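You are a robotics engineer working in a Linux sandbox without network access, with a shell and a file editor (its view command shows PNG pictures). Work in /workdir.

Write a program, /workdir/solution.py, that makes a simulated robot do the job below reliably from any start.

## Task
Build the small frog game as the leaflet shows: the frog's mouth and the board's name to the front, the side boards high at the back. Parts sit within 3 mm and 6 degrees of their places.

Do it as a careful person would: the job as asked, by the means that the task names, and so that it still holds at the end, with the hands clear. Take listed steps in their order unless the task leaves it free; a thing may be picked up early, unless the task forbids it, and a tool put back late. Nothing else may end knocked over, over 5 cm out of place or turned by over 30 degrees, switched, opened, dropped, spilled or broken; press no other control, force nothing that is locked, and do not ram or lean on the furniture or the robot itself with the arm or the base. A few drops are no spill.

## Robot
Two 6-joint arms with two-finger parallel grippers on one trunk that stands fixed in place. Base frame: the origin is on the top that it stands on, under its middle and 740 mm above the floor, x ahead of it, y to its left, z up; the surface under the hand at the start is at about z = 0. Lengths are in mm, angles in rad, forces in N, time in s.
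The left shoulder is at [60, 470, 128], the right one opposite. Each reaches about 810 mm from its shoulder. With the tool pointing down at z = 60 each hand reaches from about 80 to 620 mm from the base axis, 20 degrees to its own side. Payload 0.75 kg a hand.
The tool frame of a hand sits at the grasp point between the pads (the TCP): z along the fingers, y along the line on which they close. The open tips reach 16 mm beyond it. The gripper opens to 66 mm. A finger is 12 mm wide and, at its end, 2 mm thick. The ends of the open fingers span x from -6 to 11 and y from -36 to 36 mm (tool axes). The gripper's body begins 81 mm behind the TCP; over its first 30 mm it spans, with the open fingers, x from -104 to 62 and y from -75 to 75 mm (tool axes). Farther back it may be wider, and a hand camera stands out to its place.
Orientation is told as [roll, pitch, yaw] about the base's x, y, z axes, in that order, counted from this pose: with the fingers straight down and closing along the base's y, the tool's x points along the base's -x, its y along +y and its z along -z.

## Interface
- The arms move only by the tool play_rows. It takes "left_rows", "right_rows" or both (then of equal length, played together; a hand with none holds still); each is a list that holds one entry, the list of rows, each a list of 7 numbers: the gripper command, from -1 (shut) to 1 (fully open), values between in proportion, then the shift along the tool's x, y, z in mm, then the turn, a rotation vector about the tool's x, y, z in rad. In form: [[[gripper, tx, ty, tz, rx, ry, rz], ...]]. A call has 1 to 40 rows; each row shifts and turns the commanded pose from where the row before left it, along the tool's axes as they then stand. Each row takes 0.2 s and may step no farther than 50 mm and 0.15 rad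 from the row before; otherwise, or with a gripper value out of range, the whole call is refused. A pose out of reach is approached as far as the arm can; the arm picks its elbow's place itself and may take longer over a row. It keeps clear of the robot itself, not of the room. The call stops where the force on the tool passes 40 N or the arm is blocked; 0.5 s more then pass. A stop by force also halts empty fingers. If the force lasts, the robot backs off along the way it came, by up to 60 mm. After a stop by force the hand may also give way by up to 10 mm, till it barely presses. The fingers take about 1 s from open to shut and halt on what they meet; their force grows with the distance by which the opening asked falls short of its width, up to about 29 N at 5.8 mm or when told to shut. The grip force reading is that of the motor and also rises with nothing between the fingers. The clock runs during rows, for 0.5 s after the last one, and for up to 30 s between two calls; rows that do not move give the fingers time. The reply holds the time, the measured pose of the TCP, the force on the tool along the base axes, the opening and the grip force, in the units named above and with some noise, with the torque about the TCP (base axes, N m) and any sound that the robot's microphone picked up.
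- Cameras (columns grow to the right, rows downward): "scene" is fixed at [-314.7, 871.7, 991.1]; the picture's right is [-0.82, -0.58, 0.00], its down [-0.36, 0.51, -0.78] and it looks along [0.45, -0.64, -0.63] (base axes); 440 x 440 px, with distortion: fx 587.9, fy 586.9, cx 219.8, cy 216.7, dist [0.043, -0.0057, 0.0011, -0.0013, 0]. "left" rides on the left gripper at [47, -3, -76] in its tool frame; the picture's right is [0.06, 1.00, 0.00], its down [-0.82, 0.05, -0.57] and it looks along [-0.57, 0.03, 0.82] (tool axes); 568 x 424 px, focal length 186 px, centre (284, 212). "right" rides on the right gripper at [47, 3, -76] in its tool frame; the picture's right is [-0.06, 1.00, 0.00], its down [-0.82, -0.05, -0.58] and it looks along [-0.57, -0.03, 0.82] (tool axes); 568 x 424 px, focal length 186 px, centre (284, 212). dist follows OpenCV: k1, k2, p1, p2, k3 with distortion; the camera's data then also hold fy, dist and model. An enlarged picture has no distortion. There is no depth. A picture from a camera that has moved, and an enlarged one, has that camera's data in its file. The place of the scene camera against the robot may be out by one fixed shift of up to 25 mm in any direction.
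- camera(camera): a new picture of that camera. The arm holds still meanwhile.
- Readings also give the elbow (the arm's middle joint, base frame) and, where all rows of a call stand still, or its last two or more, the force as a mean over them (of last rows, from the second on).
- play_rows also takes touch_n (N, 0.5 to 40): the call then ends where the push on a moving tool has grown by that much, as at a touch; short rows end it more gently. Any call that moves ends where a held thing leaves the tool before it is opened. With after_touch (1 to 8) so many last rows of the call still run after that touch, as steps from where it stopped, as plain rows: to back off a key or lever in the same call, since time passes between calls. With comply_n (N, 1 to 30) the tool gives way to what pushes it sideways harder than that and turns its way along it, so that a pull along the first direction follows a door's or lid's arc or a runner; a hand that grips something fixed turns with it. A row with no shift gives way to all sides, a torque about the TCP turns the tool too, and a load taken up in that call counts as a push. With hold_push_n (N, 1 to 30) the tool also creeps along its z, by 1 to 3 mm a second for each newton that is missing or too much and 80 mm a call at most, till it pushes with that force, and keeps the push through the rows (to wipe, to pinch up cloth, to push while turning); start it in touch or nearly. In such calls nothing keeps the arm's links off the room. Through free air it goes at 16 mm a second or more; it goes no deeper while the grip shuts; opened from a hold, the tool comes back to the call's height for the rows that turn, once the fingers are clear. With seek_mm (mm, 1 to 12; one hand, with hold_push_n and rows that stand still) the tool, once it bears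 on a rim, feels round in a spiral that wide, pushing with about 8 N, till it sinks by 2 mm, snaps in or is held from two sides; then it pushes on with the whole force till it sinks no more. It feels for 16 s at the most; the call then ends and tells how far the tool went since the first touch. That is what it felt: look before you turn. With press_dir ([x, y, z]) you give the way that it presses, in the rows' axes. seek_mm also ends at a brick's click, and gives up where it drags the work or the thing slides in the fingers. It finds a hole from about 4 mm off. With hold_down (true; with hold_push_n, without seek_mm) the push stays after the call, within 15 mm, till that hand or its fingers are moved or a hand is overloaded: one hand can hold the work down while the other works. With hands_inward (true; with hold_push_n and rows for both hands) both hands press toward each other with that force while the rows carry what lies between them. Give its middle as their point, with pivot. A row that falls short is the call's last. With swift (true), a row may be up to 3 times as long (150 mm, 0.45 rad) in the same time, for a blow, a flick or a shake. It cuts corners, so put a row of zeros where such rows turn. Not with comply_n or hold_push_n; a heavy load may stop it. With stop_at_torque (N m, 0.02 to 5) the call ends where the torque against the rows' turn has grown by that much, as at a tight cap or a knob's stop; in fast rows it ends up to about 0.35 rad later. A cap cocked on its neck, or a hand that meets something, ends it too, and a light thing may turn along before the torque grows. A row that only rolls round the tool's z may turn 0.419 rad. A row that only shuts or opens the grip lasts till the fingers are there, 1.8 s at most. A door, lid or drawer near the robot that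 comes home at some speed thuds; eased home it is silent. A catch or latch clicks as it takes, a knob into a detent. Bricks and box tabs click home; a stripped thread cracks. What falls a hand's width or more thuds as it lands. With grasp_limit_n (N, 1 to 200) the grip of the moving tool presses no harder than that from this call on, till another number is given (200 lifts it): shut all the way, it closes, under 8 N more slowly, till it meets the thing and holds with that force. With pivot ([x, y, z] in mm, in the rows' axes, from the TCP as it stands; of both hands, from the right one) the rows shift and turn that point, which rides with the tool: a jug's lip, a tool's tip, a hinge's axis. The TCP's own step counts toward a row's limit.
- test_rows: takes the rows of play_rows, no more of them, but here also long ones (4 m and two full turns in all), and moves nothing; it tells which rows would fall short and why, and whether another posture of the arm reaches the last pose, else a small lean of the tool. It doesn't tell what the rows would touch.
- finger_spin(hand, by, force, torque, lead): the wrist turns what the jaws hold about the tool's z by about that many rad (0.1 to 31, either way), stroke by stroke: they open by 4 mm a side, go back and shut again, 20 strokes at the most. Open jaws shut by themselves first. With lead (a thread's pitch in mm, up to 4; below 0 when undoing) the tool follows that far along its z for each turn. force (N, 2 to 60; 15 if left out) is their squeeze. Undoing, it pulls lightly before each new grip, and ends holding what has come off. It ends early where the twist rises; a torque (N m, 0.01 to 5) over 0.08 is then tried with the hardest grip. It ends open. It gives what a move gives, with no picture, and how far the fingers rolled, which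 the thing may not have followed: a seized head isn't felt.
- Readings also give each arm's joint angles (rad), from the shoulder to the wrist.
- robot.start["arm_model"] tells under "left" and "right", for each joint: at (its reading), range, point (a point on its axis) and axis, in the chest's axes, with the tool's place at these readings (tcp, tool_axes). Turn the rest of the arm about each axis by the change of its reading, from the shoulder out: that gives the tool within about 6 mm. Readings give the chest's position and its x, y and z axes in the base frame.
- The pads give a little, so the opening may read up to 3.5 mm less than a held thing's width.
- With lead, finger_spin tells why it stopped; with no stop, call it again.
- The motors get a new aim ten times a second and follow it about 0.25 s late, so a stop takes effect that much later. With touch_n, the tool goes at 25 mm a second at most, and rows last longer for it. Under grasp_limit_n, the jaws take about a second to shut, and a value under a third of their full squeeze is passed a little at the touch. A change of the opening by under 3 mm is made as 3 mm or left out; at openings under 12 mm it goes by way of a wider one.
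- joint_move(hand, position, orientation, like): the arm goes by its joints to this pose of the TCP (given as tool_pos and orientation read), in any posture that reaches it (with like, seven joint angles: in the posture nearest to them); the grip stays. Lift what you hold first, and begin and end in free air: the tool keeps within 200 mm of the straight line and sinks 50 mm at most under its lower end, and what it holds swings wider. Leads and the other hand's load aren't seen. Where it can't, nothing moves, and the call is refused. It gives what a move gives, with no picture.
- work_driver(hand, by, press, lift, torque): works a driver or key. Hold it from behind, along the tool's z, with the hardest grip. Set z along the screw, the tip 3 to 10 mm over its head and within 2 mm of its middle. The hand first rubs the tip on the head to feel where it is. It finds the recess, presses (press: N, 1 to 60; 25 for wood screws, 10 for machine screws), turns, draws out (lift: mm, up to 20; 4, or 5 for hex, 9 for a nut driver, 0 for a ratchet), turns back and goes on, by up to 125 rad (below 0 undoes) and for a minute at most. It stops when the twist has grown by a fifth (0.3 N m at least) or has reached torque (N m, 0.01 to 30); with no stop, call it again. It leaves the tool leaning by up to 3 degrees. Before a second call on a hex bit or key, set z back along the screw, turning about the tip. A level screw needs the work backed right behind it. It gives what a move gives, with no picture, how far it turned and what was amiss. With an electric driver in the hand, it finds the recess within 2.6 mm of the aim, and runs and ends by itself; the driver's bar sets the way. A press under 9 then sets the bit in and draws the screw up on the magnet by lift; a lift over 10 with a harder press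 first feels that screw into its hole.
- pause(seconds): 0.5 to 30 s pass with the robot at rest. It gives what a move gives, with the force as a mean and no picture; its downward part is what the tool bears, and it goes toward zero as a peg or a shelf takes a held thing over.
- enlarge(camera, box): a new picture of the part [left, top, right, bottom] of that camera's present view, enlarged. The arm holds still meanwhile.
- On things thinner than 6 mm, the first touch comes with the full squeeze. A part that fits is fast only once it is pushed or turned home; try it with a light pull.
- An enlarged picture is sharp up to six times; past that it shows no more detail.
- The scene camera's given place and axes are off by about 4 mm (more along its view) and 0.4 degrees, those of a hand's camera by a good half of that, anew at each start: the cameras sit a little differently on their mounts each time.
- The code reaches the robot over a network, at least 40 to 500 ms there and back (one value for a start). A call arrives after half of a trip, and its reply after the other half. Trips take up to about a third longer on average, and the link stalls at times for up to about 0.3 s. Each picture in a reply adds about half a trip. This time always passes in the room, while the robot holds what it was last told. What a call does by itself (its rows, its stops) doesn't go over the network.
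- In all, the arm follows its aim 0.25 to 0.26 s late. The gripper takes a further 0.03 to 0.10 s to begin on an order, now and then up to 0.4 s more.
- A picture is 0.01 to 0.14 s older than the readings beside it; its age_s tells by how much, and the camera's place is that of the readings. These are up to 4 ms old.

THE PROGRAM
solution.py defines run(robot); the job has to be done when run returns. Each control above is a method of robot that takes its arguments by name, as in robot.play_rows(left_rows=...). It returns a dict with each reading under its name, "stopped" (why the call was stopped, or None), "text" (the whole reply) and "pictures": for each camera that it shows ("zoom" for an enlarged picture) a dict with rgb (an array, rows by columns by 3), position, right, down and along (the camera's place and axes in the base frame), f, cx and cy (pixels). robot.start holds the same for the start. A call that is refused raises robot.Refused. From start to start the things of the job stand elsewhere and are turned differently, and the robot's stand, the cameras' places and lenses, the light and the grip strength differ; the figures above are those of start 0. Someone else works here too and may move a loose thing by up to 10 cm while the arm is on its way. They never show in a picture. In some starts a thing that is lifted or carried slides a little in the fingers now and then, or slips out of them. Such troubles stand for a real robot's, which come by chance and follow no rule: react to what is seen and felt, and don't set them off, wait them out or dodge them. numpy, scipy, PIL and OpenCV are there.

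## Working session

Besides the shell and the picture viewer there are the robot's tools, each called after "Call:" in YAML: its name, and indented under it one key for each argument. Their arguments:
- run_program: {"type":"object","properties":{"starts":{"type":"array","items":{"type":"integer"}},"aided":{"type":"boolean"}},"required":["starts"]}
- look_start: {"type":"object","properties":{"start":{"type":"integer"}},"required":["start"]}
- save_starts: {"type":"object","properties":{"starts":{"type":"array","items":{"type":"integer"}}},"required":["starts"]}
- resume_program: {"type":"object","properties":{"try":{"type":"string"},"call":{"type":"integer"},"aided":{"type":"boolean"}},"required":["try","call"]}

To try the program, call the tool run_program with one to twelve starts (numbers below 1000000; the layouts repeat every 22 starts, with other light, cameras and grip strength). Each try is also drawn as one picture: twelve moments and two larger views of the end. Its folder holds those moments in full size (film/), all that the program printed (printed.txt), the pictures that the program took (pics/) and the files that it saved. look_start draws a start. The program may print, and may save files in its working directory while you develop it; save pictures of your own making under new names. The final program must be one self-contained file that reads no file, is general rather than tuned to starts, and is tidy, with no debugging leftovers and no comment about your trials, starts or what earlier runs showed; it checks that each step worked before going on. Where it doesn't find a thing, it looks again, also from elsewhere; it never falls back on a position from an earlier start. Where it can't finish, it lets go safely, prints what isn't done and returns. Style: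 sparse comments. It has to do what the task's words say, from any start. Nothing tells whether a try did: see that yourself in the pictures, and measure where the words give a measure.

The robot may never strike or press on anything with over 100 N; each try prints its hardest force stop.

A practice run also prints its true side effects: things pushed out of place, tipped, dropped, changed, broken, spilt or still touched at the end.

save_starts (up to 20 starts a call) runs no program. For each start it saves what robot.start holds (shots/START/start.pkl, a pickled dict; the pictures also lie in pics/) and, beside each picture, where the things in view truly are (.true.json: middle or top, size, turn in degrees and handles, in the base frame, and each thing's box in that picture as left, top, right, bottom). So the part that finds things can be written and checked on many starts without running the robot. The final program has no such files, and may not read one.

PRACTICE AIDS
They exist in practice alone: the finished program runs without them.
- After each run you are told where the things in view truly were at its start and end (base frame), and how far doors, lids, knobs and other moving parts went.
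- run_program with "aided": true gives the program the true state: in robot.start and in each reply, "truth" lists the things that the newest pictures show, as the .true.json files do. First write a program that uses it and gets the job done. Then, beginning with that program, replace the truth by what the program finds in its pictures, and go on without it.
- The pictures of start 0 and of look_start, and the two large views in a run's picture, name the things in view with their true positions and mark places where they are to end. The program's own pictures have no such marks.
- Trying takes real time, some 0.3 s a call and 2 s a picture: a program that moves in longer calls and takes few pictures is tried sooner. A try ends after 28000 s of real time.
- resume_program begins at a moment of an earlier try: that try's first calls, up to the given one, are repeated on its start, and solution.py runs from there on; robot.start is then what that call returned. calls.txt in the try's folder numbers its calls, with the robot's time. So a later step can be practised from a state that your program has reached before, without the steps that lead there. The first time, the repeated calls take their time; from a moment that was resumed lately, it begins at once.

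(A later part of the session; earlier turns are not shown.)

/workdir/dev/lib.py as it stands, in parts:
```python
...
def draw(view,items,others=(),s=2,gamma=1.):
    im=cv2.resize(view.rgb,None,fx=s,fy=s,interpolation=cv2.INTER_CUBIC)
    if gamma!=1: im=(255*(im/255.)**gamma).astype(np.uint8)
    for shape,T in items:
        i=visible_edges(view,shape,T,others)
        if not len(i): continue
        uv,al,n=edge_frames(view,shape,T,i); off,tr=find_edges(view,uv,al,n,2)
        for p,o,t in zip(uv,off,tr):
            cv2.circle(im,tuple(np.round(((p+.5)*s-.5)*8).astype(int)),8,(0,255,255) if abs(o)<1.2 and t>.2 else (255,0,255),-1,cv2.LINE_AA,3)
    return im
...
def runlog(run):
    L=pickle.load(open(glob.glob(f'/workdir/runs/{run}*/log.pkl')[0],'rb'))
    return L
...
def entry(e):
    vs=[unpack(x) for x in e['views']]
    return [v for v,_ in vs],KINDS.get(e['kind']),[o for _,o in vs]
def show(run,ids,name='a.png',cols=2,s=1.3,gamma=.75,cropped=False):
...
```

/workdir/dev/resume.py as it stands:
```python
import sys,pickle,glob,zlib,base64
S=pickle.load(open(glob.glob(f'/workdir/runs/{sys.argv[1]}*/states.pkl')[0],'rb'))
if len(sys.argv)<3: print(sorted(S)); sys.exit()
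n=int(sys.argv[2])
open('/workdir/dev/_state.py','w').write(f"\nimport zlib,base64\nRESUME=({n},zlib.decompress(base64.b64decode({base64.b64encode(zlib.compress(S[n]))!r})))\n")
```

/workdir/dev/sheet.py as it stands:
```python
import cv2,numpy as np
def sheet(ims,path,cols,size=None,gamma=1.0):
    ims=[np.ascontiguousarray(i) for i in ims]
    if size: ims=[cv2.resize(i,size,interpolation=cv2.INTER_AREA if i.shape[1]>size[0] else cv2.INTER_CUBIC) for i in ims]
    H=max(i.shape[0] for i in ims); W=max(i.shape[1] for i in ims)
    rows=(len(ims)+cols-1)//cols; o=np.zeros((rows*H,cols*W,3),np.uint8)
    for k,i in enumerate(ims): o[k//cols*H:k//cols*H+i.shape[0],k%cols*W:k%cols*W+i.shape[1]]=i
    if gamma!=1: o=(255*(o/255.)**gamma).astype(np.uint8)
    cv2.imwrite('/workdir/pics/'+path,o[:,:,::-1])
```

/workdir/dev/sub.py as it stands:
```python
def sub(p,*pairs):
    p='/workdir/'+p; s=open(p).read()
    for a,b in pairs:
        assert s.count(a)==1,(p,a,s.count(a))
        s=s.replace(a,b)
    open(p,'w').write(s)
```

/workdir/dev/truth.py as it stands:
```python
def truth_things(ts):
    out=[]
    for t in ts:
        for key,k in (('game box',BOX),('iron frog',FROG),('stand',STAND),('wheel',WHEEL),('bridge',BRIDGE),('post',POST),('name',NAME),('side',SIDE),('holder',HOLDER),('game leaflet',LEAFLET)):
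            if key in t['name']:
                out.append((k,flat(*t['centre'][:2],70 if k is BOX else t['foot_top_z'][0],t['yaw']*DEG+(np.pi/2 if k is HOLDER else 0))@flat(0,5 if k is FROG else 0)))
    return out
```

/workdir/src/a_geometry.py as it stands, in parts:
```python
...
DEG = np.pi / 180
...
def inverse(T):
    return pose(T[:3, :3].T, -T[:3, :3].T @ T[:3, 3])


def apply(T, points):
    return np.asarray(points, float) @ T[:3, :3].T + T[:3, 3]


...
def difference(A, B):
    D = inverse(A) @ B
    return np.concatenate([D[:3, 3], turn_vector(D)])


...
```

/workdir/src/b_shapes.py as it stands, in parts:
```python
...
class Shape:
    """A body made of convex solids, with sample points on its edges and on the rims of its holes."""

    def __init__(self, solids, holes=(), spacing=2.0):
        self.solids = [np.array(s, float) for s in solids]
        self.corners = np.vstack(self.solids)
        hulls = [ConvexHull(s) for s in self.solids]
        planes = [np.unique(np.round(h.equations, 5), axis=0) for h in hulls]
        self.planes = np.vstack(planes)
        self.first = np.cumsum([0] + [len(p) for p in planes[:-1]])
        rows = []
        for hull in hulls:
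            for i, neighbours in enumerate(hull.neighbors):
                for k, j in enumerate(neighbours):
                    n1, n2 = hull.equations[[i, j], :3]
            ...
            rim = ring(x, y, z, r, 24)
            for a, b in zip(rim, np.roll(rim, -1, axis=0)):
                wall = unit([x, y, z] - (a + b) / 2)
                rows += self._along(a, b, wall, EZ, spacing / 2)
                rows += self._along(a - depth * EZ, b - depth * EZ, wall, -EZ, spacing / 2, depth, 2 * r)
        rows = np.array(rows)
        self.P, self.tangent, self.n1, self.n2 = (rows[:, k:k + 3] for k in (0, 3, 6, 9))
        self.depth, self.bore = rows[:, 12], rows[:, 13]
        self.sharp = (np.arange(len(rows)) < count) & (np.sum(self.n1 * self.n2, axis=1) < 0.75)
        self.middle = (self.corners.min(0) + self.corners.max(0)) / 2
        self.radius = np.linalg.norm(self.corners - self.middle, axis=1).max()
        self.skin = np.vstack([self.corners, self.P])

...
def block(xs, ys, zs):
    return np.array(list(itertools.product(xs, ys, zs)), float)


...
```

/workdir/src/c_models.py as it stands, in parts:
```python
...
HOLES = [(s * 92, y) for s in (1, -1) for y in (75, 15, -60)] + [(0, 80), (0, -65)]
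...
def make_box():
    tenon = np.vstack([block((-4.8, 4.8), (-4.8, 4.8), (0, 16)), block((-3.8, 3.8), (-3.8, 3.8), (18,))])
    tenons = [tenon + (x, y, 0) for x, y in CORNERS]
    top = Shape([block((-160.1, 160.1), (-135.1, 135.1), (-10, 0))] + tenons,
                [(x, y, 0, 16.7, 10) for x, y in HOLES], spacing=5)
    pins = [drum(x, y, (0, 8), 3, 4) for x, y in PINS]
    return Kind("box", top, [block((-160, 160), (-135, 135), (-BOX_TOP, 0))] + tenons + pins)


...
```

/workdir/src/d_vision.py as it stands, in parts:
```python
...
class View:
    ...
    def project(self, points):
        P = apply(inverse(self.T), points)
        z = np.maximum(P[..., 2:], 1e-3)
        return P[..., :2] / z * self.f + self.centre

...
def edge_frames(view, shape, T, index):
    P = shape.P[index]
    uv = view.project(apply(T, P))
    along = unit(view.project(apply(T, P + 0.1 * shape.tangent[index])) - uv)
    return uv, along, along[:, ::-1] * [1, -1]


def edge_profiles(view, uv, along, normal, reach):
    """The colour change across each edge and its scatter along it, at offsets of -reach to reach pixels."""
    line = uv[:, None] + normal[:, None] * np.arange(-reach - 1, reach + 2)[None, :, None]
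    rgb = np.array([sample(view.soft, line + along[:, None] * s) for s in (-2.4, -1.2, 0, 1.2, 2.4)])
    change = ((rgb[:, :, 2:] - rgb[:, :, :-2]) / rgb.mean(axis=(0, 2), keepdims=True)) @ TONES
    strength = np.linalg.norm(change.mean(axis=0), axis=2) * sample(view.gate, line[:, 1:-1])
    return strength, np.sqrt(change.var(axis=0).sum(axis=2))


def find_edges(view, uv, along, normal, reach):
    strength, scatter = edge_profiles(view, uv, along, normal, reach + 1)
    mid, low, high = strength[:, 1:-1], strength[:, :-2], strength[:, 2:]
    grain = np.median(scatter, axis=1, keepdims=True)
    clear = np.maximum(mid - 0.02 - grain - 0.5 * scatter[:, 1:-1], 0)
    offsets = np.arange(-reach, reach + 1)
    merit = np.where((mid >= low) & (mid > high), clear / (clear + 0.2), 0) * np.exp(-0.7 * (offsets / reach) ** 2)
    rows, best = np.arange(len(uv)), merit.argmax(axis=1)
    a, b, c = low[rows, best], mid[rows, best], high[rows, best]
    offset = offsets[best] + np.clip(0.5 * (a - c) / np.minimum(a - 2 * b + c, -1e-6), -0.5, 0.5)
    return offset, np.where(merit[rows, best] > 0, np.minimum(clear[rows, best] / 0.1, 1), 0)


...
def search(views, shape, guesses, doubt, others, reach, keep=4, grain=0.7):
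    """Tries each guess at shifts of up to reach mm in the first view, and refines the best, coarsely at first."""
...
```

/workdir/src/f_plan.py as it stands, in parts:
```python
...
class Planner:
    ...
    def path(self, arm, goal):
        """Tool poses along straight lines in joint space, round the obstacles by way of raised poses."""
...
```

View /workdir/pics/a.png

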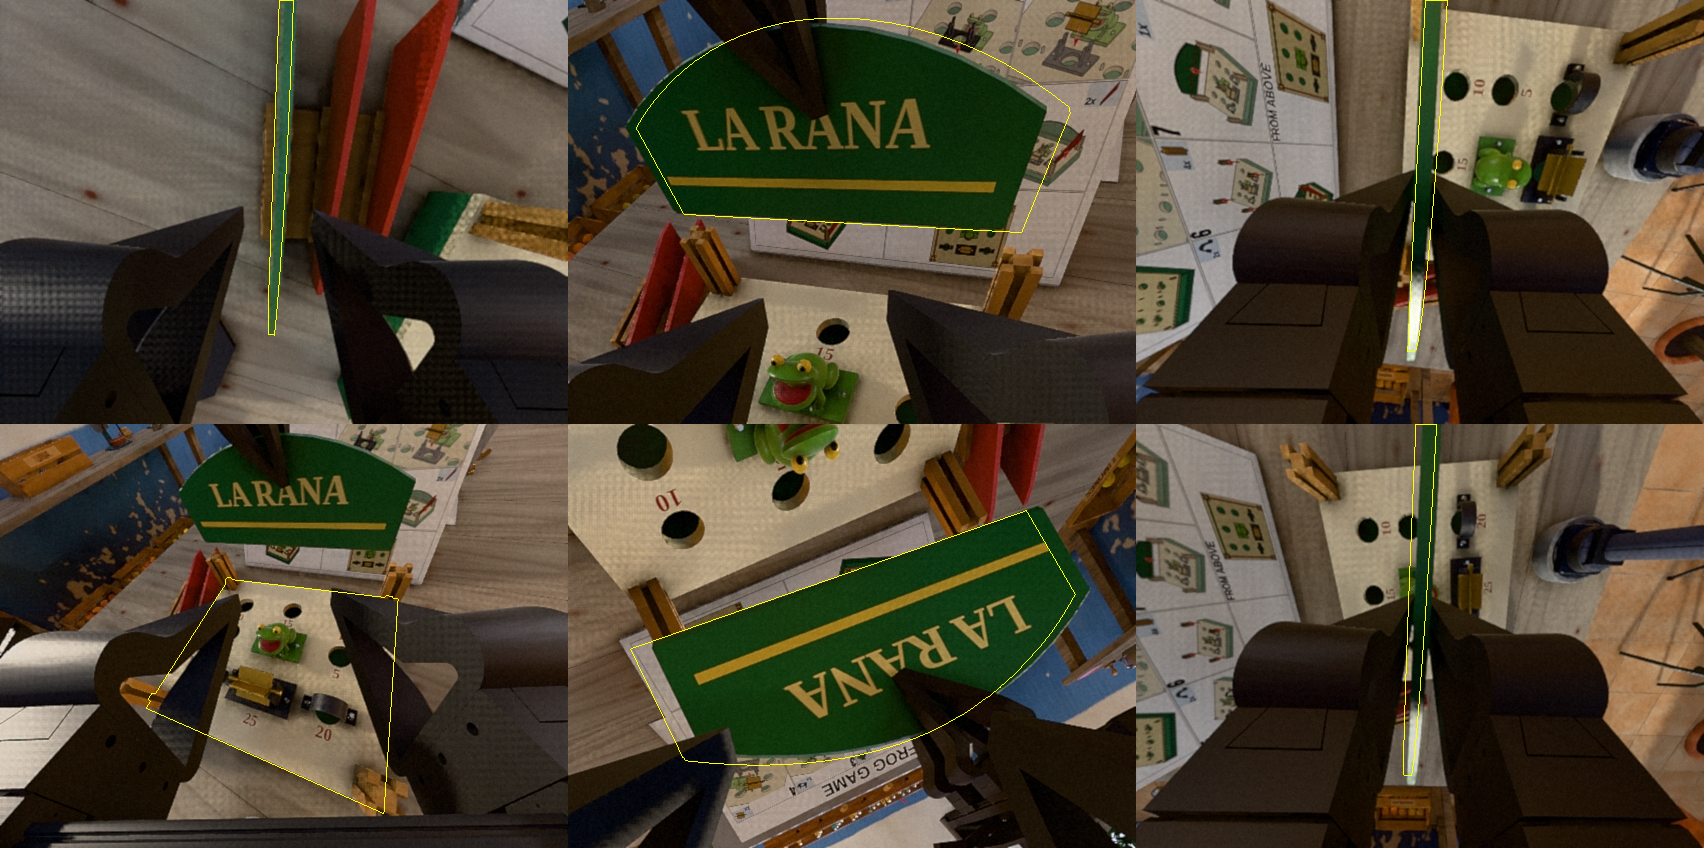

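```bash
cd /workdir && python - <<'E'
exec(open('dev/lib.py').read())
show('024_start0',[142,144,146,148],cols=2,s=1.6)
E
grep -c REJECTED runs/024_start*/log.txt
```

```text
runs/024_start0/log.txt:3
runs/024_start1/log.txt:0
runs/024_start10/log.txt:1
runs/024_start11/log.txt:1
runs/024_start12/log.txt:0
runs/024_start13/log.txt:0
runs/024_start2/log.txt:0
runs/024_start3/log.txt:0
runs/024_start4/log.txt:0
runs/024_start7/log.txt:0
runs/024_start8/log.txt:0
runs/024_start9/log.txt:0
```

View /workdir/pics/a.png

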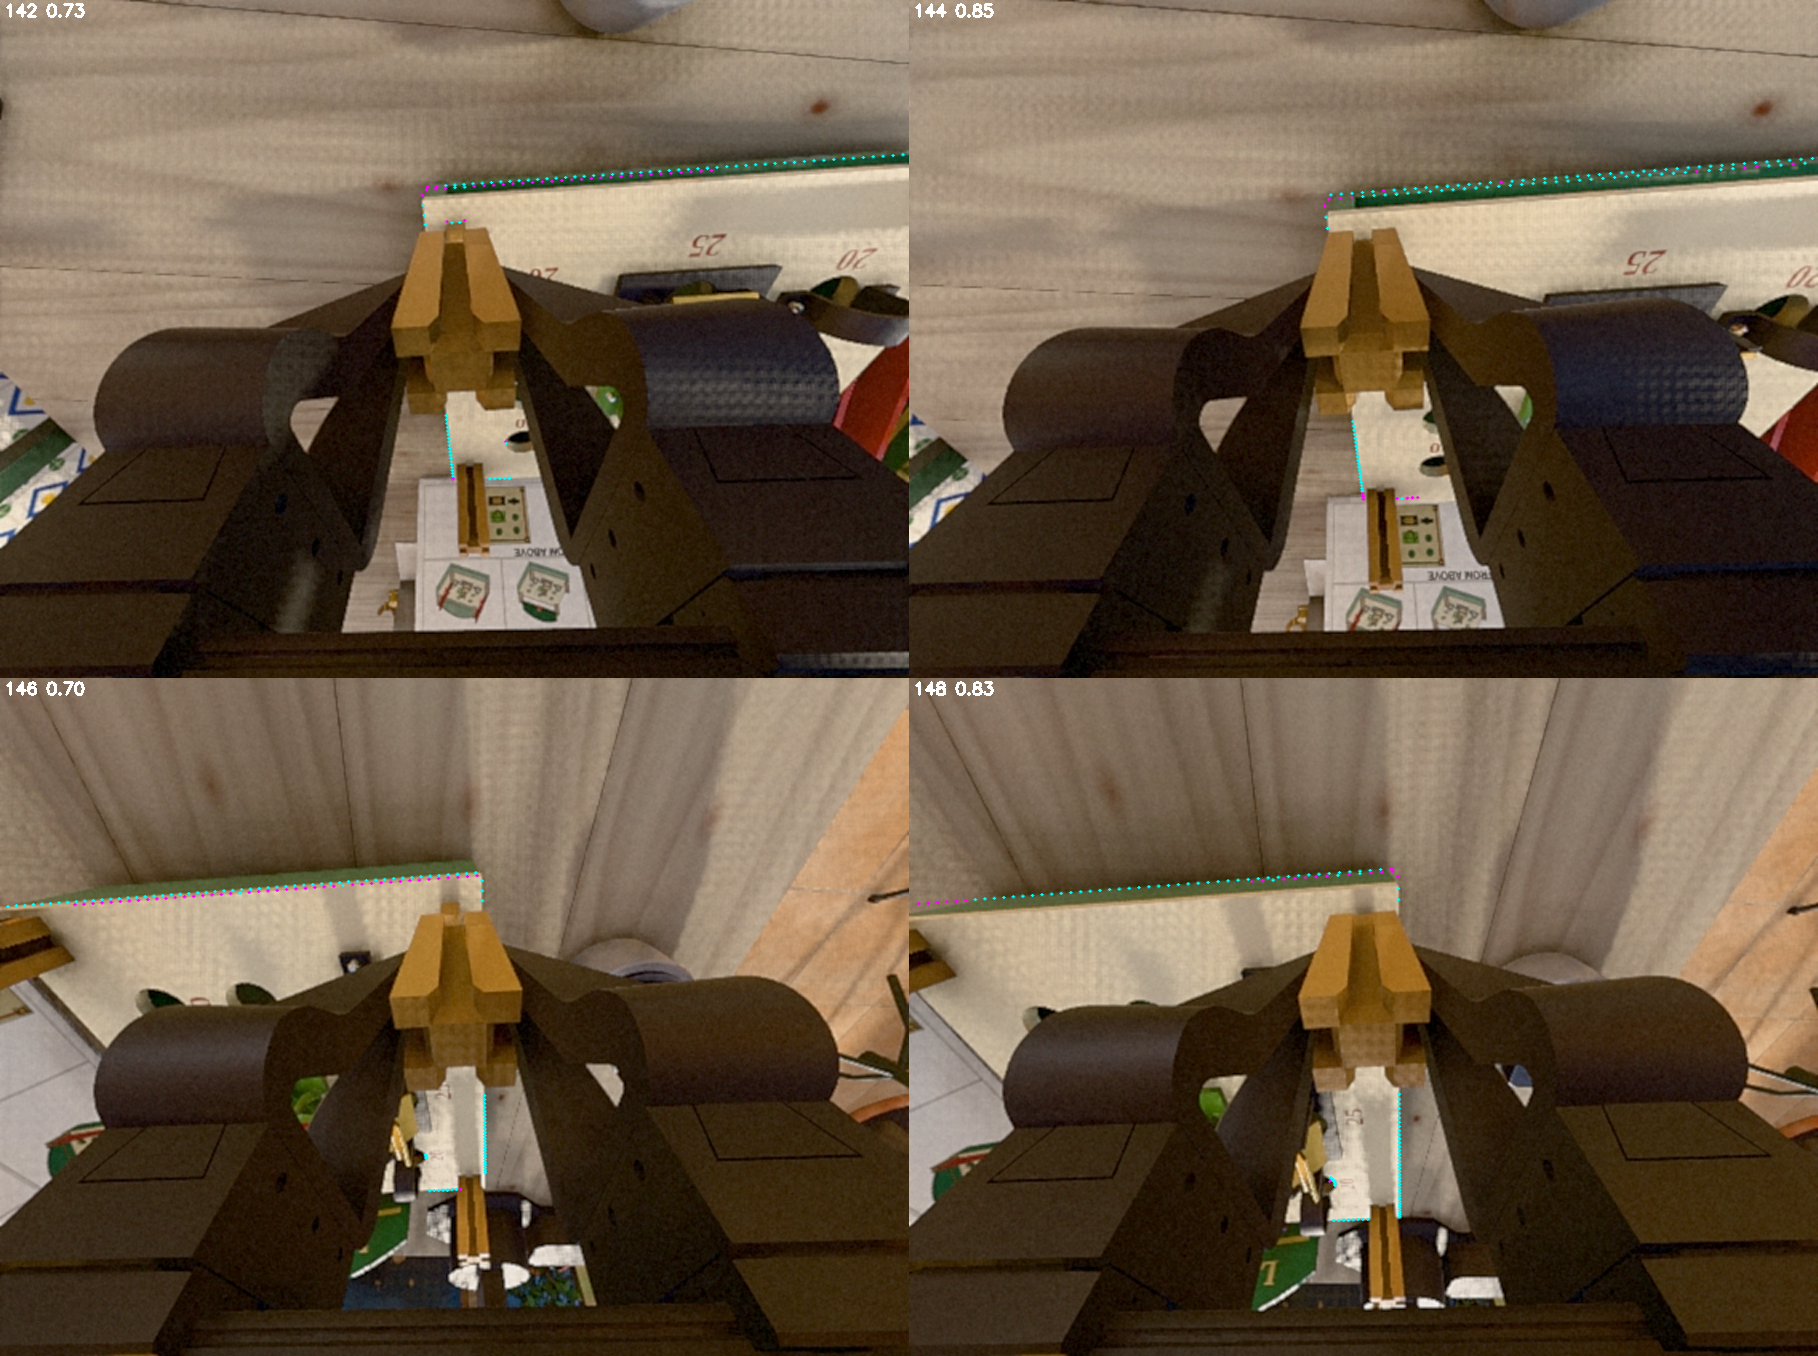

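```bash
cd /workdir && python - <<'E'
exec(open('dev/lib.py').read())
import itertools
full=Shape([block((-160.1,160.1),(-135.1,135.1),(-10,0)),block((-160,160),(-135,135),(-70,-10))],spacing=5)
C=[]
for run in ('024_start0','024_start9','024_start10','024_start12'):
    L=runlog(run)
    for i,e in enumerate(L):
        if e['tag'] in('sight_box',) and e['share']>.85:
            v=e['views'][0]; eye=apply(inverse(e['fit']),v['T'][:3,3])
            for ax,s in itertools.product((0,1),(1,-1)):
                out=s*eye[ax]-(160,135)[ax]
                p=np.zeros(3); p[ax]=s*(160,135)[ax]; p[2]=-35
                P=apply(inverse(v['T'])@e['fit'],p); uv=P[:2]/P[2]*v['f']+v['centre']
                if out>30 and P[2]>0 and 60<uv[0]<500 and 20<uv[1]<190: C.append((out/np.linalg.norm(eye-p),ax,s,run,i))
C.sort(reverse=True); ims=[]
for key in ((0,1),(0,-1),(1,1),(1,-1)):
  for c in [c for c in C if c[1:3]==key][:1]:
    e=runlog(c[3])[c[4]]; vs,k,o=entry(e); print(c)
    ims.append(draw(vs[0],[(full,e['fit'])],o[0],s=3,gamma=.7)[:750,300:1400])
sheet(ims,'a.png',2)
E
```

```text
(np.float64(0.25654711040571326), 0, 1, '024_start12', 164)
(np.float64(0.22426400504011715), 0, -1, '024_start0', 119)
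(np.float64(0.1324913787575227), 1, -1, '024_start9', 2)
```

View /workdir/pics/a.png

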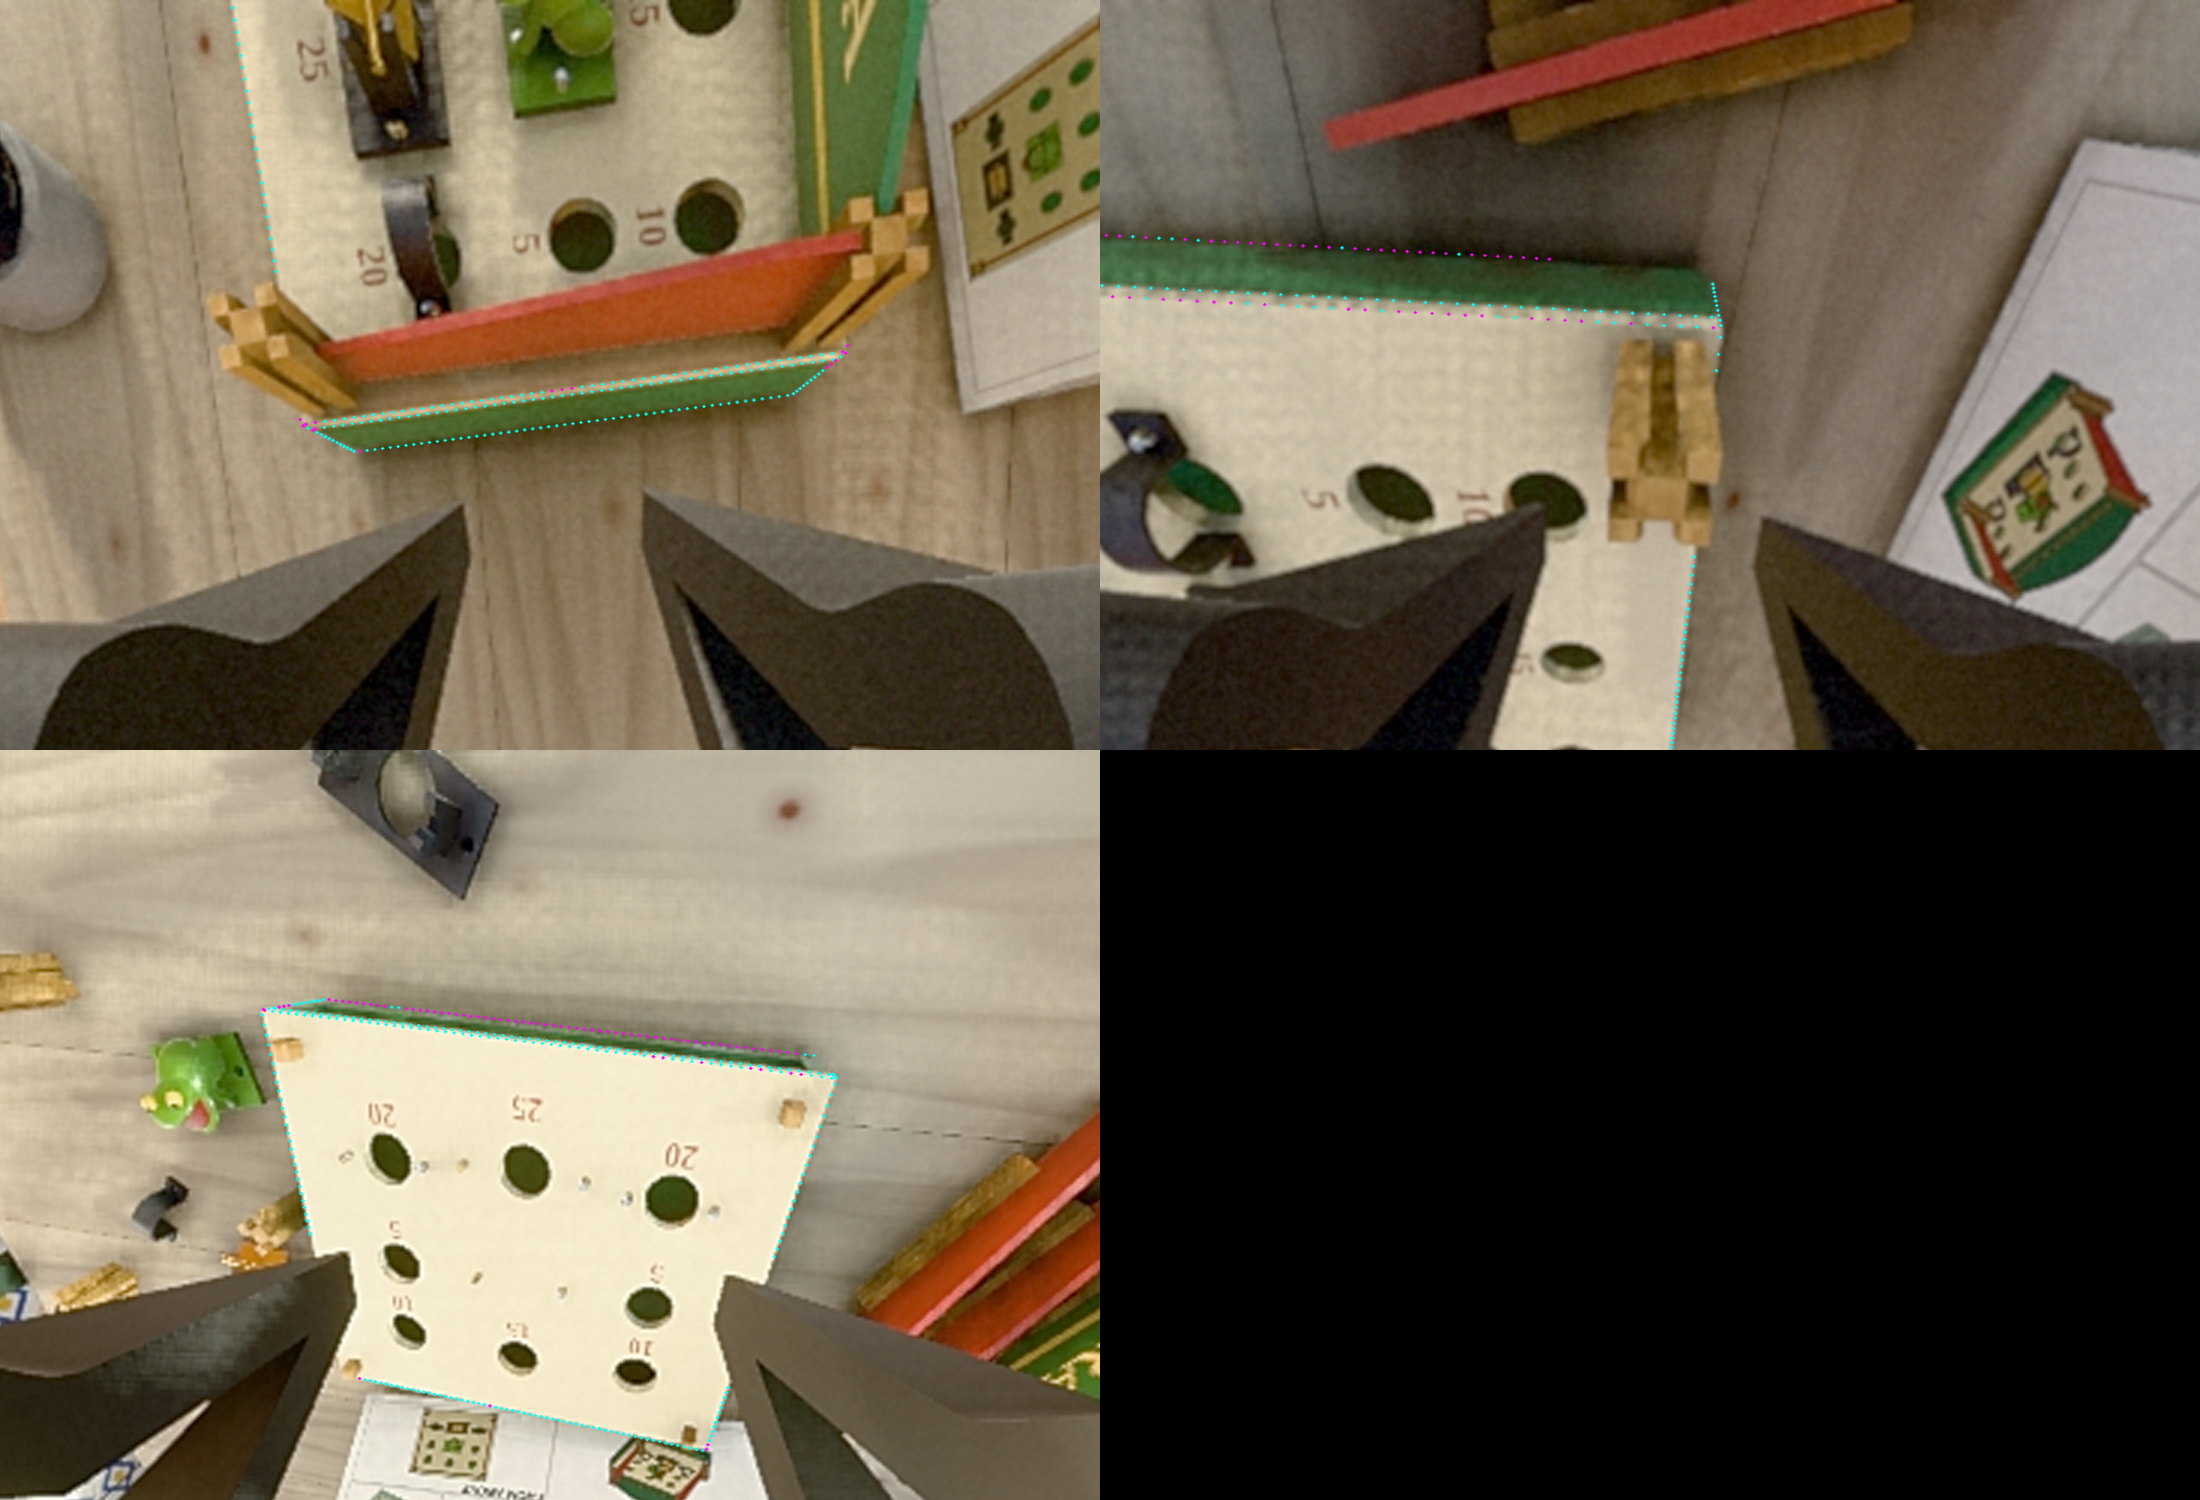

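```bash
cd /workdir && python - <<'E'
import sys; sys.path.insert(0,'dev')
from sub import sub
sub('src/b_shapes.py',('''    """A body made of convex solids, with sample points on its edges and on the rims of its holes."""

    def __init__(self, solids, holes=(), spacing=2.0):
        self.solids = [np.array(s, float) for s in solids]
''','''    """A body made of convex solids, with sample points on its edges and on the rims of its holes.
    A pale one shows only by its outline, and is lighter and less green than what is round it."""

    def __init__(self, solids, holes=(), spacing=2.0, pale=False):
        self.solids, self.pale = [np.array(s, float) for s in solids], pale
'''),("& (np.sum(self.n1 * self.n2, axis=1) < 0.75)","& (np.sum(self.n1 * self.n2, axis=1) < 0.75) & (not pale)"))
sub('src/c_models.py',("for x, y in HOLES], spacing=5)","for x, y in HOLES], spacing=5, pale=True)"))
sub('src/d_vision.py',('''    return uv, along, along[:, ::-1] * [1, -1]
''','''    normal = along[:, ::-1] * [1, -1]
    outward = view.project(apply(T, P + 0.1 * (shape.n1[index] + shape.n2[index]))) - uv
    return uv, along, np.where(np.sum(normal * outward, axis=1, keepdims=True) < 0, -normal, normal)
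'''),
("def edge_profiles(view, uv, along, normal, reach):","def edge_profiles(view, uv, along, normal, reach, pale):"),
("    return strength, np.sqrt","    if pale:\n        strength *= np.clip(2 - 10 * change.mean(axis=0) @ (1, 1, 0), 0, 1)\n    return strength, np.sqrt"),
("def find_edges(view, uv, along, normal, reach):\n    strength, scatter = edge_profiles(view, uv, along, normal, reach + 1)","def find_edges(view, uv, along, normal, reach, pale=False):\n    strength, scatter = edge_profiles(view, uv, along, normal, reach + 1, pale)"),
("find_edges(view, uv, along, normal, reach)\n                found","find_edges(view, uv, along, normal, reach, shape.pale)\n                found"))
sub('dev/lib.py',("off,tr=find_edges(view,uv,al,n,2)","off,tr=find_edges(view,uv,al,n,2,shape.pale)"))
E
cat > dev/t_box.py <<'E'
exec(open('/workdir/dev/lib.py').read())
def f6(d): return f'{np.round(d[:3],1)} {np.round(d[3:]/DEG,1)}'
R=[]
for run in sys.argv[1:]:
    L=runlog(run)
    for i,e in enumerate(L):
        if e['tag']!='sight_box' or e['share']==0: continue
        vs,k,o=entry(e)
        fit=search(vs,k.shape,e['guesses'],e['doubt'],o,e['reach'],**e['kw'])
        d=difference(e['fit'],fit.T); m=difference(e['guesses'][0],fit.T); R.append((e['share'],fit.share,fit.count,np.linalg.norm(d[:3]),np.linalg.norm(difference(e['guesses'][0],e['fit'])[:3]),np.linalg.norm(m[:3])))
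        if np.linalg.norm(d[:3])>1.5 or fit.share<.7: print(run,i,'share %.2f -> %.2f n %d'%R[-1][:3],'old',f6(difference(e['guesses'][0],e['fit'])),'new',f6(m),flush=True)
print(np.percentile(R,[0,1,5,25,50,75,95,99,100],axis=0).T)
E
(python dev/t_box.py 024_start0 024_start1 024_start2 024_start4 024_start7 024_start8 > /tmp/d1.txt & python dev/t_box.py 024_start9 024_start10 024_start11 024_start12 024_start13 024_start3 > /tmp/d2.txt; wait); cat /tmp/d1.txt /tmp/d2.txt
```

```text
024_start0 142 share 0.73 -> 0.99 n 82 old [ 0.2 -4.6  0.4] [ 0.9  0.1 -0.1] new [ 0.2 -0.2 -0.1] [-0.1 -0.1 -0. ]
024_start0 144 share 0.85 -> 0.97 n 79 old [-0.1 -3.7 -0.4] [-0.8 -0.4  0. ] new [-0.3  3.4  1. ] [-0.1 -0.1  0. ]
024_start0 148 share 0.83 -> 0.97 n 107 old [5.9 1.4 0.8] [-0.1  0.4  0.1] new [ 0.   1.4 -0.1] [-0.2 -0.2  0.1]
024_start1 46 share 0.22 -> 0.17 n 300 old [-6.1  3.  -0.2] [-0.1  1.9  0.2] new [-7.1 -0.8 -0.3] [0.  1.5 0.1]
024_start1 130 share 0.66 -> 0.66 n 31 old [-0.  -0.1  0. ] [-0.  0.  0.] new [-0.  -0.1  0. ] [-0.  0.  0.]
024_start1 142 share 0.78 -> 0.89 n 82 old [ 0.1 -6.   0.9] [ 0.1 -0.3  0. ] new [ 0.5 -0.3 -0.4] [-0.1 -0.  -0.1]
024_start1 144 share 0.61 -> 0.93 n 83 old [-0.   2.6  1.1] [-0.2 -0.1 -0.1] new [0.1 4.7 0.4] [-0.3 -0.1 -0.1]
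[[  0.22   0.65   0.77   0.9    0.94   0.96   0.99   1.     1.  ]
 [  0.17   0.75   0.85   0.92   0.95   0.97   0.99   1.     1.  ]
 [ 17.    30.66  74.3  136.5  199.   316.5  531.8  552.68 580.  ]
 [  0.     0.     0.     0.     0.02   0.06   0.48   4.93   7.26]
 [  0.08   0.09   0.14   0.31   0.5    1.02   5.71  11.98  21.29]
 [  0.07   0.08   0.14   0.3    0.48   1.03   4.69  11.97  21.27]]
024_start10 152 share 0.69 -> 0.87 n 96 old [-0.5 -5.   2. ] [0.6 0.2 0. ] new [-0.1 -0.1  0.2] [ 0.   0.1 -0. ]
024_start10 154 share 0.75 -> 0.96 n 77 old [-0.1 -3.7  2.3] [-0.  -0.4  0.1] new [0.4 3.7 0.8] [-0.3  0.  -0. ]
024_start11 46 share 0.22 -> 0.17 n 300 old [-6.1  3.  -0.2] [-0.1  1.9  0.2] new [-7.1 -0.8 -0.3] [0.  1.5 0.1]
024_start11 130 share 0.66 -> 0.66 n 31 old [-0.  -0.1  0. ] [-0.  0.  0.] new [-0.  -0.1  0. ] [-0.  0.  0.]
024_start11 142 share 0.78 -> 0.89 n 82 old [ 0.1 -6.   0.9] [ 0.1 -0.3  0. ] new [ 0.5 -0.3 -0.4] [-0.1 -0.  -0.1]
024_start11 144 share 0.61 -> 0.93 n 83 old [-0.   2.6  1.1] [-0.2 -0.1 -0.1] new [0.1 4.7 0.4] [-0.3 -0.1 -0.1]
[[  0.22   0.68   0.8    0.93   0.96   0.98   1.     1.     1.  ]
 [  0.17   0.79   0.88   0.94   0.97   0.98   1.     1.     1.  ]
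 [ 14.    30.    64.1  128.   177.   271.   514.4  570.92 588.  ]
 [  0.     0.     0.     0.     0.01   0.03   0.3    3.     7.6 ]
 [  0.04   0.1    0.16   0.34   0.52   0.92   3.4    9.14  20.85]
 [  0.04   0.1    0.16   0.33   0.54   0.9    3.3    9.13  20.83]]
```

```bash
cd /workdir && python - <<'E'
import sys; sys.path.insert(0,'dev')
from sub import sub
sub('dev/lib.py',("glob.glob(f'/workdir/runs/{run}*/log.pkl')[0]","sorted(glob.glob(f'/workdir/runs/{run}*/log.pkl'),key=len)[0]"))
sub('dev/resume.py',("glob.glob(f'/workdir/runs/{sys.argv[1]}*/states.pkl')[0]","sorted(glob.glob(f'/workdir/runs/{sys.argv[1]}*/states.pkl'),key=len)[0]"))
E
cat > dev/seg.sh <<'E'
#!/bin/bash
# seg.sh RUN FROM TO : log lines between these calls
awk -v a=$2 -v b=$3 '{n=substr($1,2,length($1)-2)+0} n>=a && n<=b' /workdir/runs/$1/log.txt | sed -E 's/ +/ /g; s/\[ /[/g; s/ \]/]/g' | cut -c1-${4:-170}
E
chmod +x dev/seg.sh; dev/seg.sh 024_start1 85 130; echo; grep -E "PLAN frog|TROUBLE" runs/024_start13/log.txt | head -4
```

```text
[85] #39 tile right [201.6 -332.2 319.9] []
[85] ADMIT bridge share 0.78 n 222 fill 0.83 [187.4 -423.3 -1.3] | vs truth [-1.1 0.7 -1.3] [0.2 -0.4 -0.]
[85] PLAN frog right from [187.6 -270.4 -1.4] to [338.2 10.6 70.] tilt 15 cost 3.9 t 275
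[86] travel left [289.9 470.1 270.] off [-3.5 0.4 1.5] [-0.1 0.2 0.1]
[87] travel right [159.6 -282.1 95.3] off [3.2 -3.2 -1.] [-0.3 0.5 -0.1]
[88] #40 sight_standing frog share 0.82 n 420 moved [-2.2 -0. 0.7] [-0.1 0.4 -0.1] | vs truth [-1.3 -1.5 -0.7] [0.2 -0.1 0.1]
[90] settle 0.7/2.0
[93] settle 1.3/1.5
[94] grip right 0 -> 32.8
[96] travel right [326.7 10.2 142.] off [6.3 4.6 10.8] [0.7 0.1 -0.2]
[97] #41 sight_box box share 0.96 n 196 moved [-0.5 -0. 0.7] [-0.1 -0. 0.1] | vs truth [0.3 1.1 0.7] [-0.1 -0. -0.]
[98] #42 sight_held frog share 0.80 n 250 moved [-0. 0.9 0.1] [1.1 0. -1.] | vs truth [0. 0.4 0.5] [1.1 -0.6 0.]
[100] settle 1.3/2.0
[101] #43 sight_box box share 0.98 n 186 moved [-0.1 0.4 -0.2] [-0.1 0. 0.] | vs truth [0.1 1.7 -0.2] [-0.1 0. -0.1]
[102] #44 sight_held frog share 0.80 n 250 moved [-0. -0.1 -0.1] [-0.1 -0. -0.] | vs truth [0.2 0. 0.4] [-0.1 -0.4 -0.]
[104] settle 0.7/1.0
[105] lower 4.5 at [-0.5 0.1 9.2] [0.2 0.3 -0.1] F [0.4 1.1 -2.4] w 32.8
[106] circle 4.5 at [-0.3 0.6 8.2] [0.2 0.3 -0.1] F [-0.4 1.4 -3.4] w 32.8
[107] circle 4.5 at [-0.5 0.2 7.7] [0.4 0.5 -0.1] F [-0.7 -0.8 -3.7] w 32.8
[108] circle 4.5 at [-0.8 0.6 10.4] [0.3 0.6 -0.2] F [-1.7 -2.2 -4.1] w 32.8
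[109] circle 4.5 at [-0.6 0.3 8.8] [0.2 0.4 -0.2] F [-0.1 -1.1 -3.8] w 32.8
[110] circle 4.5 at [0.2 -0.6 7.2] [-0. 0.2 -0.3] F [-1.6 0.9 -3.5] w 32.8
[111] circle 4.5 at [-0.3 0.3 9.] [-0. 0.4 -0.2] F [-1.7 -0.3 -2.9] w 32.5
[112] circle 4.5 at [0.8 -1.9 7.5] [-0.3 0.1 -0.3] F [-2. -3.8 -5.2] w 32.5
[112] BLOCKED
[113] TROUBLE the frog won't go in t 346
[115] grip left 66.0 -> 65.9
[116] PLAN frog right from [336. 11.2 97.7] to [338.3 11.2 70.] tilt 14 cost 7.3 t 349
[117] travel right [326.7 10.8 142.3] off [-3.1 1.3 -8.8] [-0.4 -0.2 0.4]
[118] #45 sight_box box share 0.94 n 226 moved [0.1 0.2 -0.] [-0.1 -0. 0.] | vs truth [0.4 1.5 -0.] [-0.1 -0. -0.1]
[119] #46 sight_held frog share 0.80 n 245 moved [0.1 2.1 2.2] [4. -0.4 0.5] | vs truth [-0.5 2. 1.7] [4.2 0.1 0.2]
[120] settle 1.9/2.0
[121] #47 sight_box box share 0.94 n 201 moved [-0.2 -0.4 0.1] [-0. 0. 0.] | vs truth [0.1 0.8 0.1] [-0. 0. -0.1]
[122] #48 sight_held frog share 0.83 n 245 moved [0.1 -0.2 0.3] [-0.3 -0. -0.] | vs truth [-0.9 -1.1 1.] [-0.2 0.2 -0.2]
[124] settle 0.6/1.0
[125] lower 4.5 at [0.4 -0.2 4.1] [0.1 0. -0.1] F [0.4 1.2 -2.] w 32.5
[126] lower -4 at [0.2 -0.2 -0.5] [0.1 0.1 0.1] F [-0.9 0.8 3.6] w 32.5
[128] grip right 50 -> 49.6
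[130] #49 sight_box box share 0.94 n 360 moved [0.1 -0. 0.1] [-0.1 0. -0.] | vs truth [0.2 0.8 0.1] [-0.1 0. -0.2]

[64] PLAN frog right from [ 171.3 -221.9    1.5] to [368.1   7.   70. ] tilt 15 cost 2.6  t 224
[91] TROUBLE the frog won't go in t 297
[94] PLAN frog right from [369.    8.1  92.1] to [367.8   6.8  70. ] tilt 20 cost 7.3  t 300
[442] TROUBLE the side board isn't where it was t 894
```

```bash
cd /workdir && dev/seg.sh 024_start2 231 277; echo; grep -E "PLAN|TROUBLE|STOP" runs/024_start8/log.txt | head -24 | cut -c1-140
```

```text
[231] #96 tile right [211.9 -453.5 310.] []
[231] lead mill stand share 0.58 n 432 fill 0.86 [333.3 -420.1 -0.6] | vs truth [-3.5 -2.1 -0.6] [0.1 -0.6 0.6]
[231] ADMIT mill stand share 0.87 n 422 fill 0.90 [337.9 -418.6 -1.1] | vs truth [1.4 -2. -1.1] [0.3 0.4 0.8]
[231] PLAN mill stand right from [337.9 -418.6 -1.1] to [283.9 48.8 70.] tilt 15 cost 2.9 t 507
[232] travel left [289.9 470.2 270.] off [-1.8 1.3 -4.5] [-0.2 -0.7 -0.6]
[233] travel right [305.8 -407.9 102.1] off [0.5 -0.9 3.4] [-0.9 -0.2 0.2]
[234] #97 sight_standing mill stand share 0.92 n 351 moved [0.5 -0.6 0.6] [-0. -0.1 0.] | vs truth [1.9 -2.6 -0.5] [0.3 0.2 0.8]
[236] settle 1.2/2.0
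[237] settle 1.0/1.5
[238] grip right 0 -> 5.8
[240] travel right [282.3 20.8 147.1] off [-3.9 -0.2 8.] [-1.1 -0.2 -1.2]
[241] #98 sight_box box share 0.99 n 175 moved [0. -0.1 0.3] [0.3 0.1 0.] | vs truth [1.5 1.8 0.3] [0.3 0.1 0.7]
[242] #99 sight_held mill stand share 0.91 n 110 moved [0.4 2.5 0.8] [0.3 0.3 0.2] | vs truth [-2.4 -1.3 1.3] [0.6 1.5 0.8]
[243] settle 1.9/2.0
[244] #100 sight_box box share 0.99 n 152 moved [0.2 -0.1 0.] [0.3 0. 0.] | vs truth [1.8 1.8 0.] [0.3 0. 0.7]
[245] #101 sight_held mill stand share 0.96 n 112 moved [-0. -0. -0.2] [-0.2 -0.3 0.] | vs truth [-2.2 -1.8 -0.1] [-0.2 -0. 0.4]
[247] settle 0.9/1.0
[248] lower 4.5 at [0.3 -0.2 10.6] [-0.2 -0.4 0.2] F [0.2 2.3 8.2] w 5.8
[249] circle 4.5 at [-0.2 1.1 7.] [-0.1 -0. 0.2] F [0.8 4. -1.5] w 5.8
[250] circle 4.5 at [-0. 1.1 7.3] [-0.1 -0.2 0.2] F [0.6 3.3 -1.1] w 5.8
[251] circle 4.5 at [0.1 1.2 5.8] [-0.1 -0. 0.5] F [1.8 5. -1.5] w 5.8
[252] lower -4 at [0.8 0.8 4.5] [-0.2 -0.5 0.4] F [-1.7 -0.3 7.7] w 5.8
[253] circle -4 at [0.5 0.5 4.4] [-0.4 -0.6 0.3] F [-0.1 4.7 2.8] w 5.8
[254] circle -4 at [0.7 0.4 4.2] [-0.4 -0.5 0.3] F [1.2 3.9 3.7] w 5.8
[255] circle -4 at [0. 0.3 4.3] [-0.5 -0.6 0.5] F [0.3 3.4 1.6] w 5.8
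[256] circle -4 at [-0.1 0.1 4.1] [-0.4 -0.4 0.4] F [1.1 4.4 2.3] w 5.8
[256] BLOCKED
[257] TROUBLE the mill stand won't go in t 575
[259] grip left 66.0 -> 66.1
[260] PLAN mill stand right from [283.2 47.7 92.2] to [283.9 48.8 70.] tilt 15 cost 6.6 t 578
[261] travel right [284.7 20.5 146.6] off [-0.9 1.1 -1.9] [0.1 0.1 -0.4]
[262] #102 sight_box box share 0.99 n 173 moved [-0. 0.2 0.2] [0. 0. -0.] | vs truth [1.5 2.1 0.2] [0. 0. 0.7]
[263] #103 sight_held mill stand share 0.99 n 109 moved [-0.4 1.4 -3.9] [0.2 0.3 -0.5] | vs truth [-1.8 -1.1 0.4] [0.2 0.1 0.7]
[264] settle 1.8/2.0
[265] #104 sight_box box share 0.99 n 166 moved [-0.1 -0.1 -0.3] [0.2 0. 0.] | vs truth [1.4 1.9 -0.3] [0.2 0. 0.7]
[266] #105 sight_held mill stand share 0.95 n 107 moved [-0.1 0. 0.1] [0.1 0.1 -0.] | vs truth [-1.8 -1.1 0.1] [-0.1 -0.2 0.8]
[270] settle 2.4/1.0
[271] lower 4.5 at [0.4 -0.6 10.5] [-0.3 -0.4 -0.] F [1. 1.1 8.8] w 5.8
[272] circle 4.5 at [-0.3 1.1 6.1] [-0. -0.1 -0.1] F [0.3 4.7 -0.3] w 5.8
[273] lower -4 at [0.3 1.5 0.1] [0.1 -0.1 -0.] F [-0.2 0.1 2.1] w 5.8
[275] grip right 18 -> 17.6
[277] #106 sight_box box share 0.98 n 250 moved [0. -0. -0.1] [-0. -0. -0.] | vs truth [1.6 1.9 -0.1] [-0. -0. 0.7]

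[85] PLAN frog right from [ 329.2 -263.1   -0.1] to [370.2  27.   70. ] tilt 29 cost 3.8  t 270
[111] PLAN mill stand right from [ 410.8 -290.3   -1. ] to [292.9  30.3  70. ] tilt 0 cost 2.2  t 313
[137] TROUBLE the mill stand won't go in t 388
[140] PLAN mill stand right from [291.1  32.8  93.1] to [292.2  30.   70. ] tilt 2 cost 8.1  t 392
[156] PLAN paddle wheel right from [ 176.8 -305.2    0.1] to [291.7  29.7  87.3] tilt 15 cost 3.8  t 411
[181] PLAN bridge right from [ 494.6 -264.9    0.3] to [300.  121.5  70. ] tilt 28 cost 5.3  t 451
[193] TROUBLE the bridge isn't seen in the hand t 488
[196] PLAN bridge right from [301.  119.3 104.7] to [300.1 121.7  70. ] tilt 27 cost 9.0  t 492
[198] TROUBLE the box isn't where it was t 493
[206] PLAN bridge right from [ 301.3 -469.5  254.2] to [298.9 122.1  70. ] tilt 2 cost 15.0  t 511
[210] TROUBLE the box isn't where it was t 532
[217] PLAN bridge right from [ 299.6 -468.3  253.3] to [140. -50.   0.] tilt 2 cost 13.0 stop t 548
[228] PLAN bridge left from [140. -50.   0.] to [298.2 123.1  70. ] tilt 0 cost 1.2  t 575
[251] PLAN bridge right from [ 221.6 -413.    -1.6] to [293.6 -61.8  70. ] tilt 0 cost 4.3  t 612
[254] TROUBLE the bridge isn't where it was t 620
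[506] TROUBLE not found: bridge t 1091
[711] TROUBLE no free way for the right arm t 1555
[891] TROUBLE the right arm fell short t 1972
[1099] TROUBLE no free way for the right arm t 2449
[1279] TROUBLE the right arm fell short t 2875
[1485] TROUBLE no free way for the right arm t 3346
[1699] TROUBLE no free way for the right arm t 3840
[1704] TROUBLE the right arm fell short t 3855
[1925] TROUBLE no free way for the right arm t 4369
```

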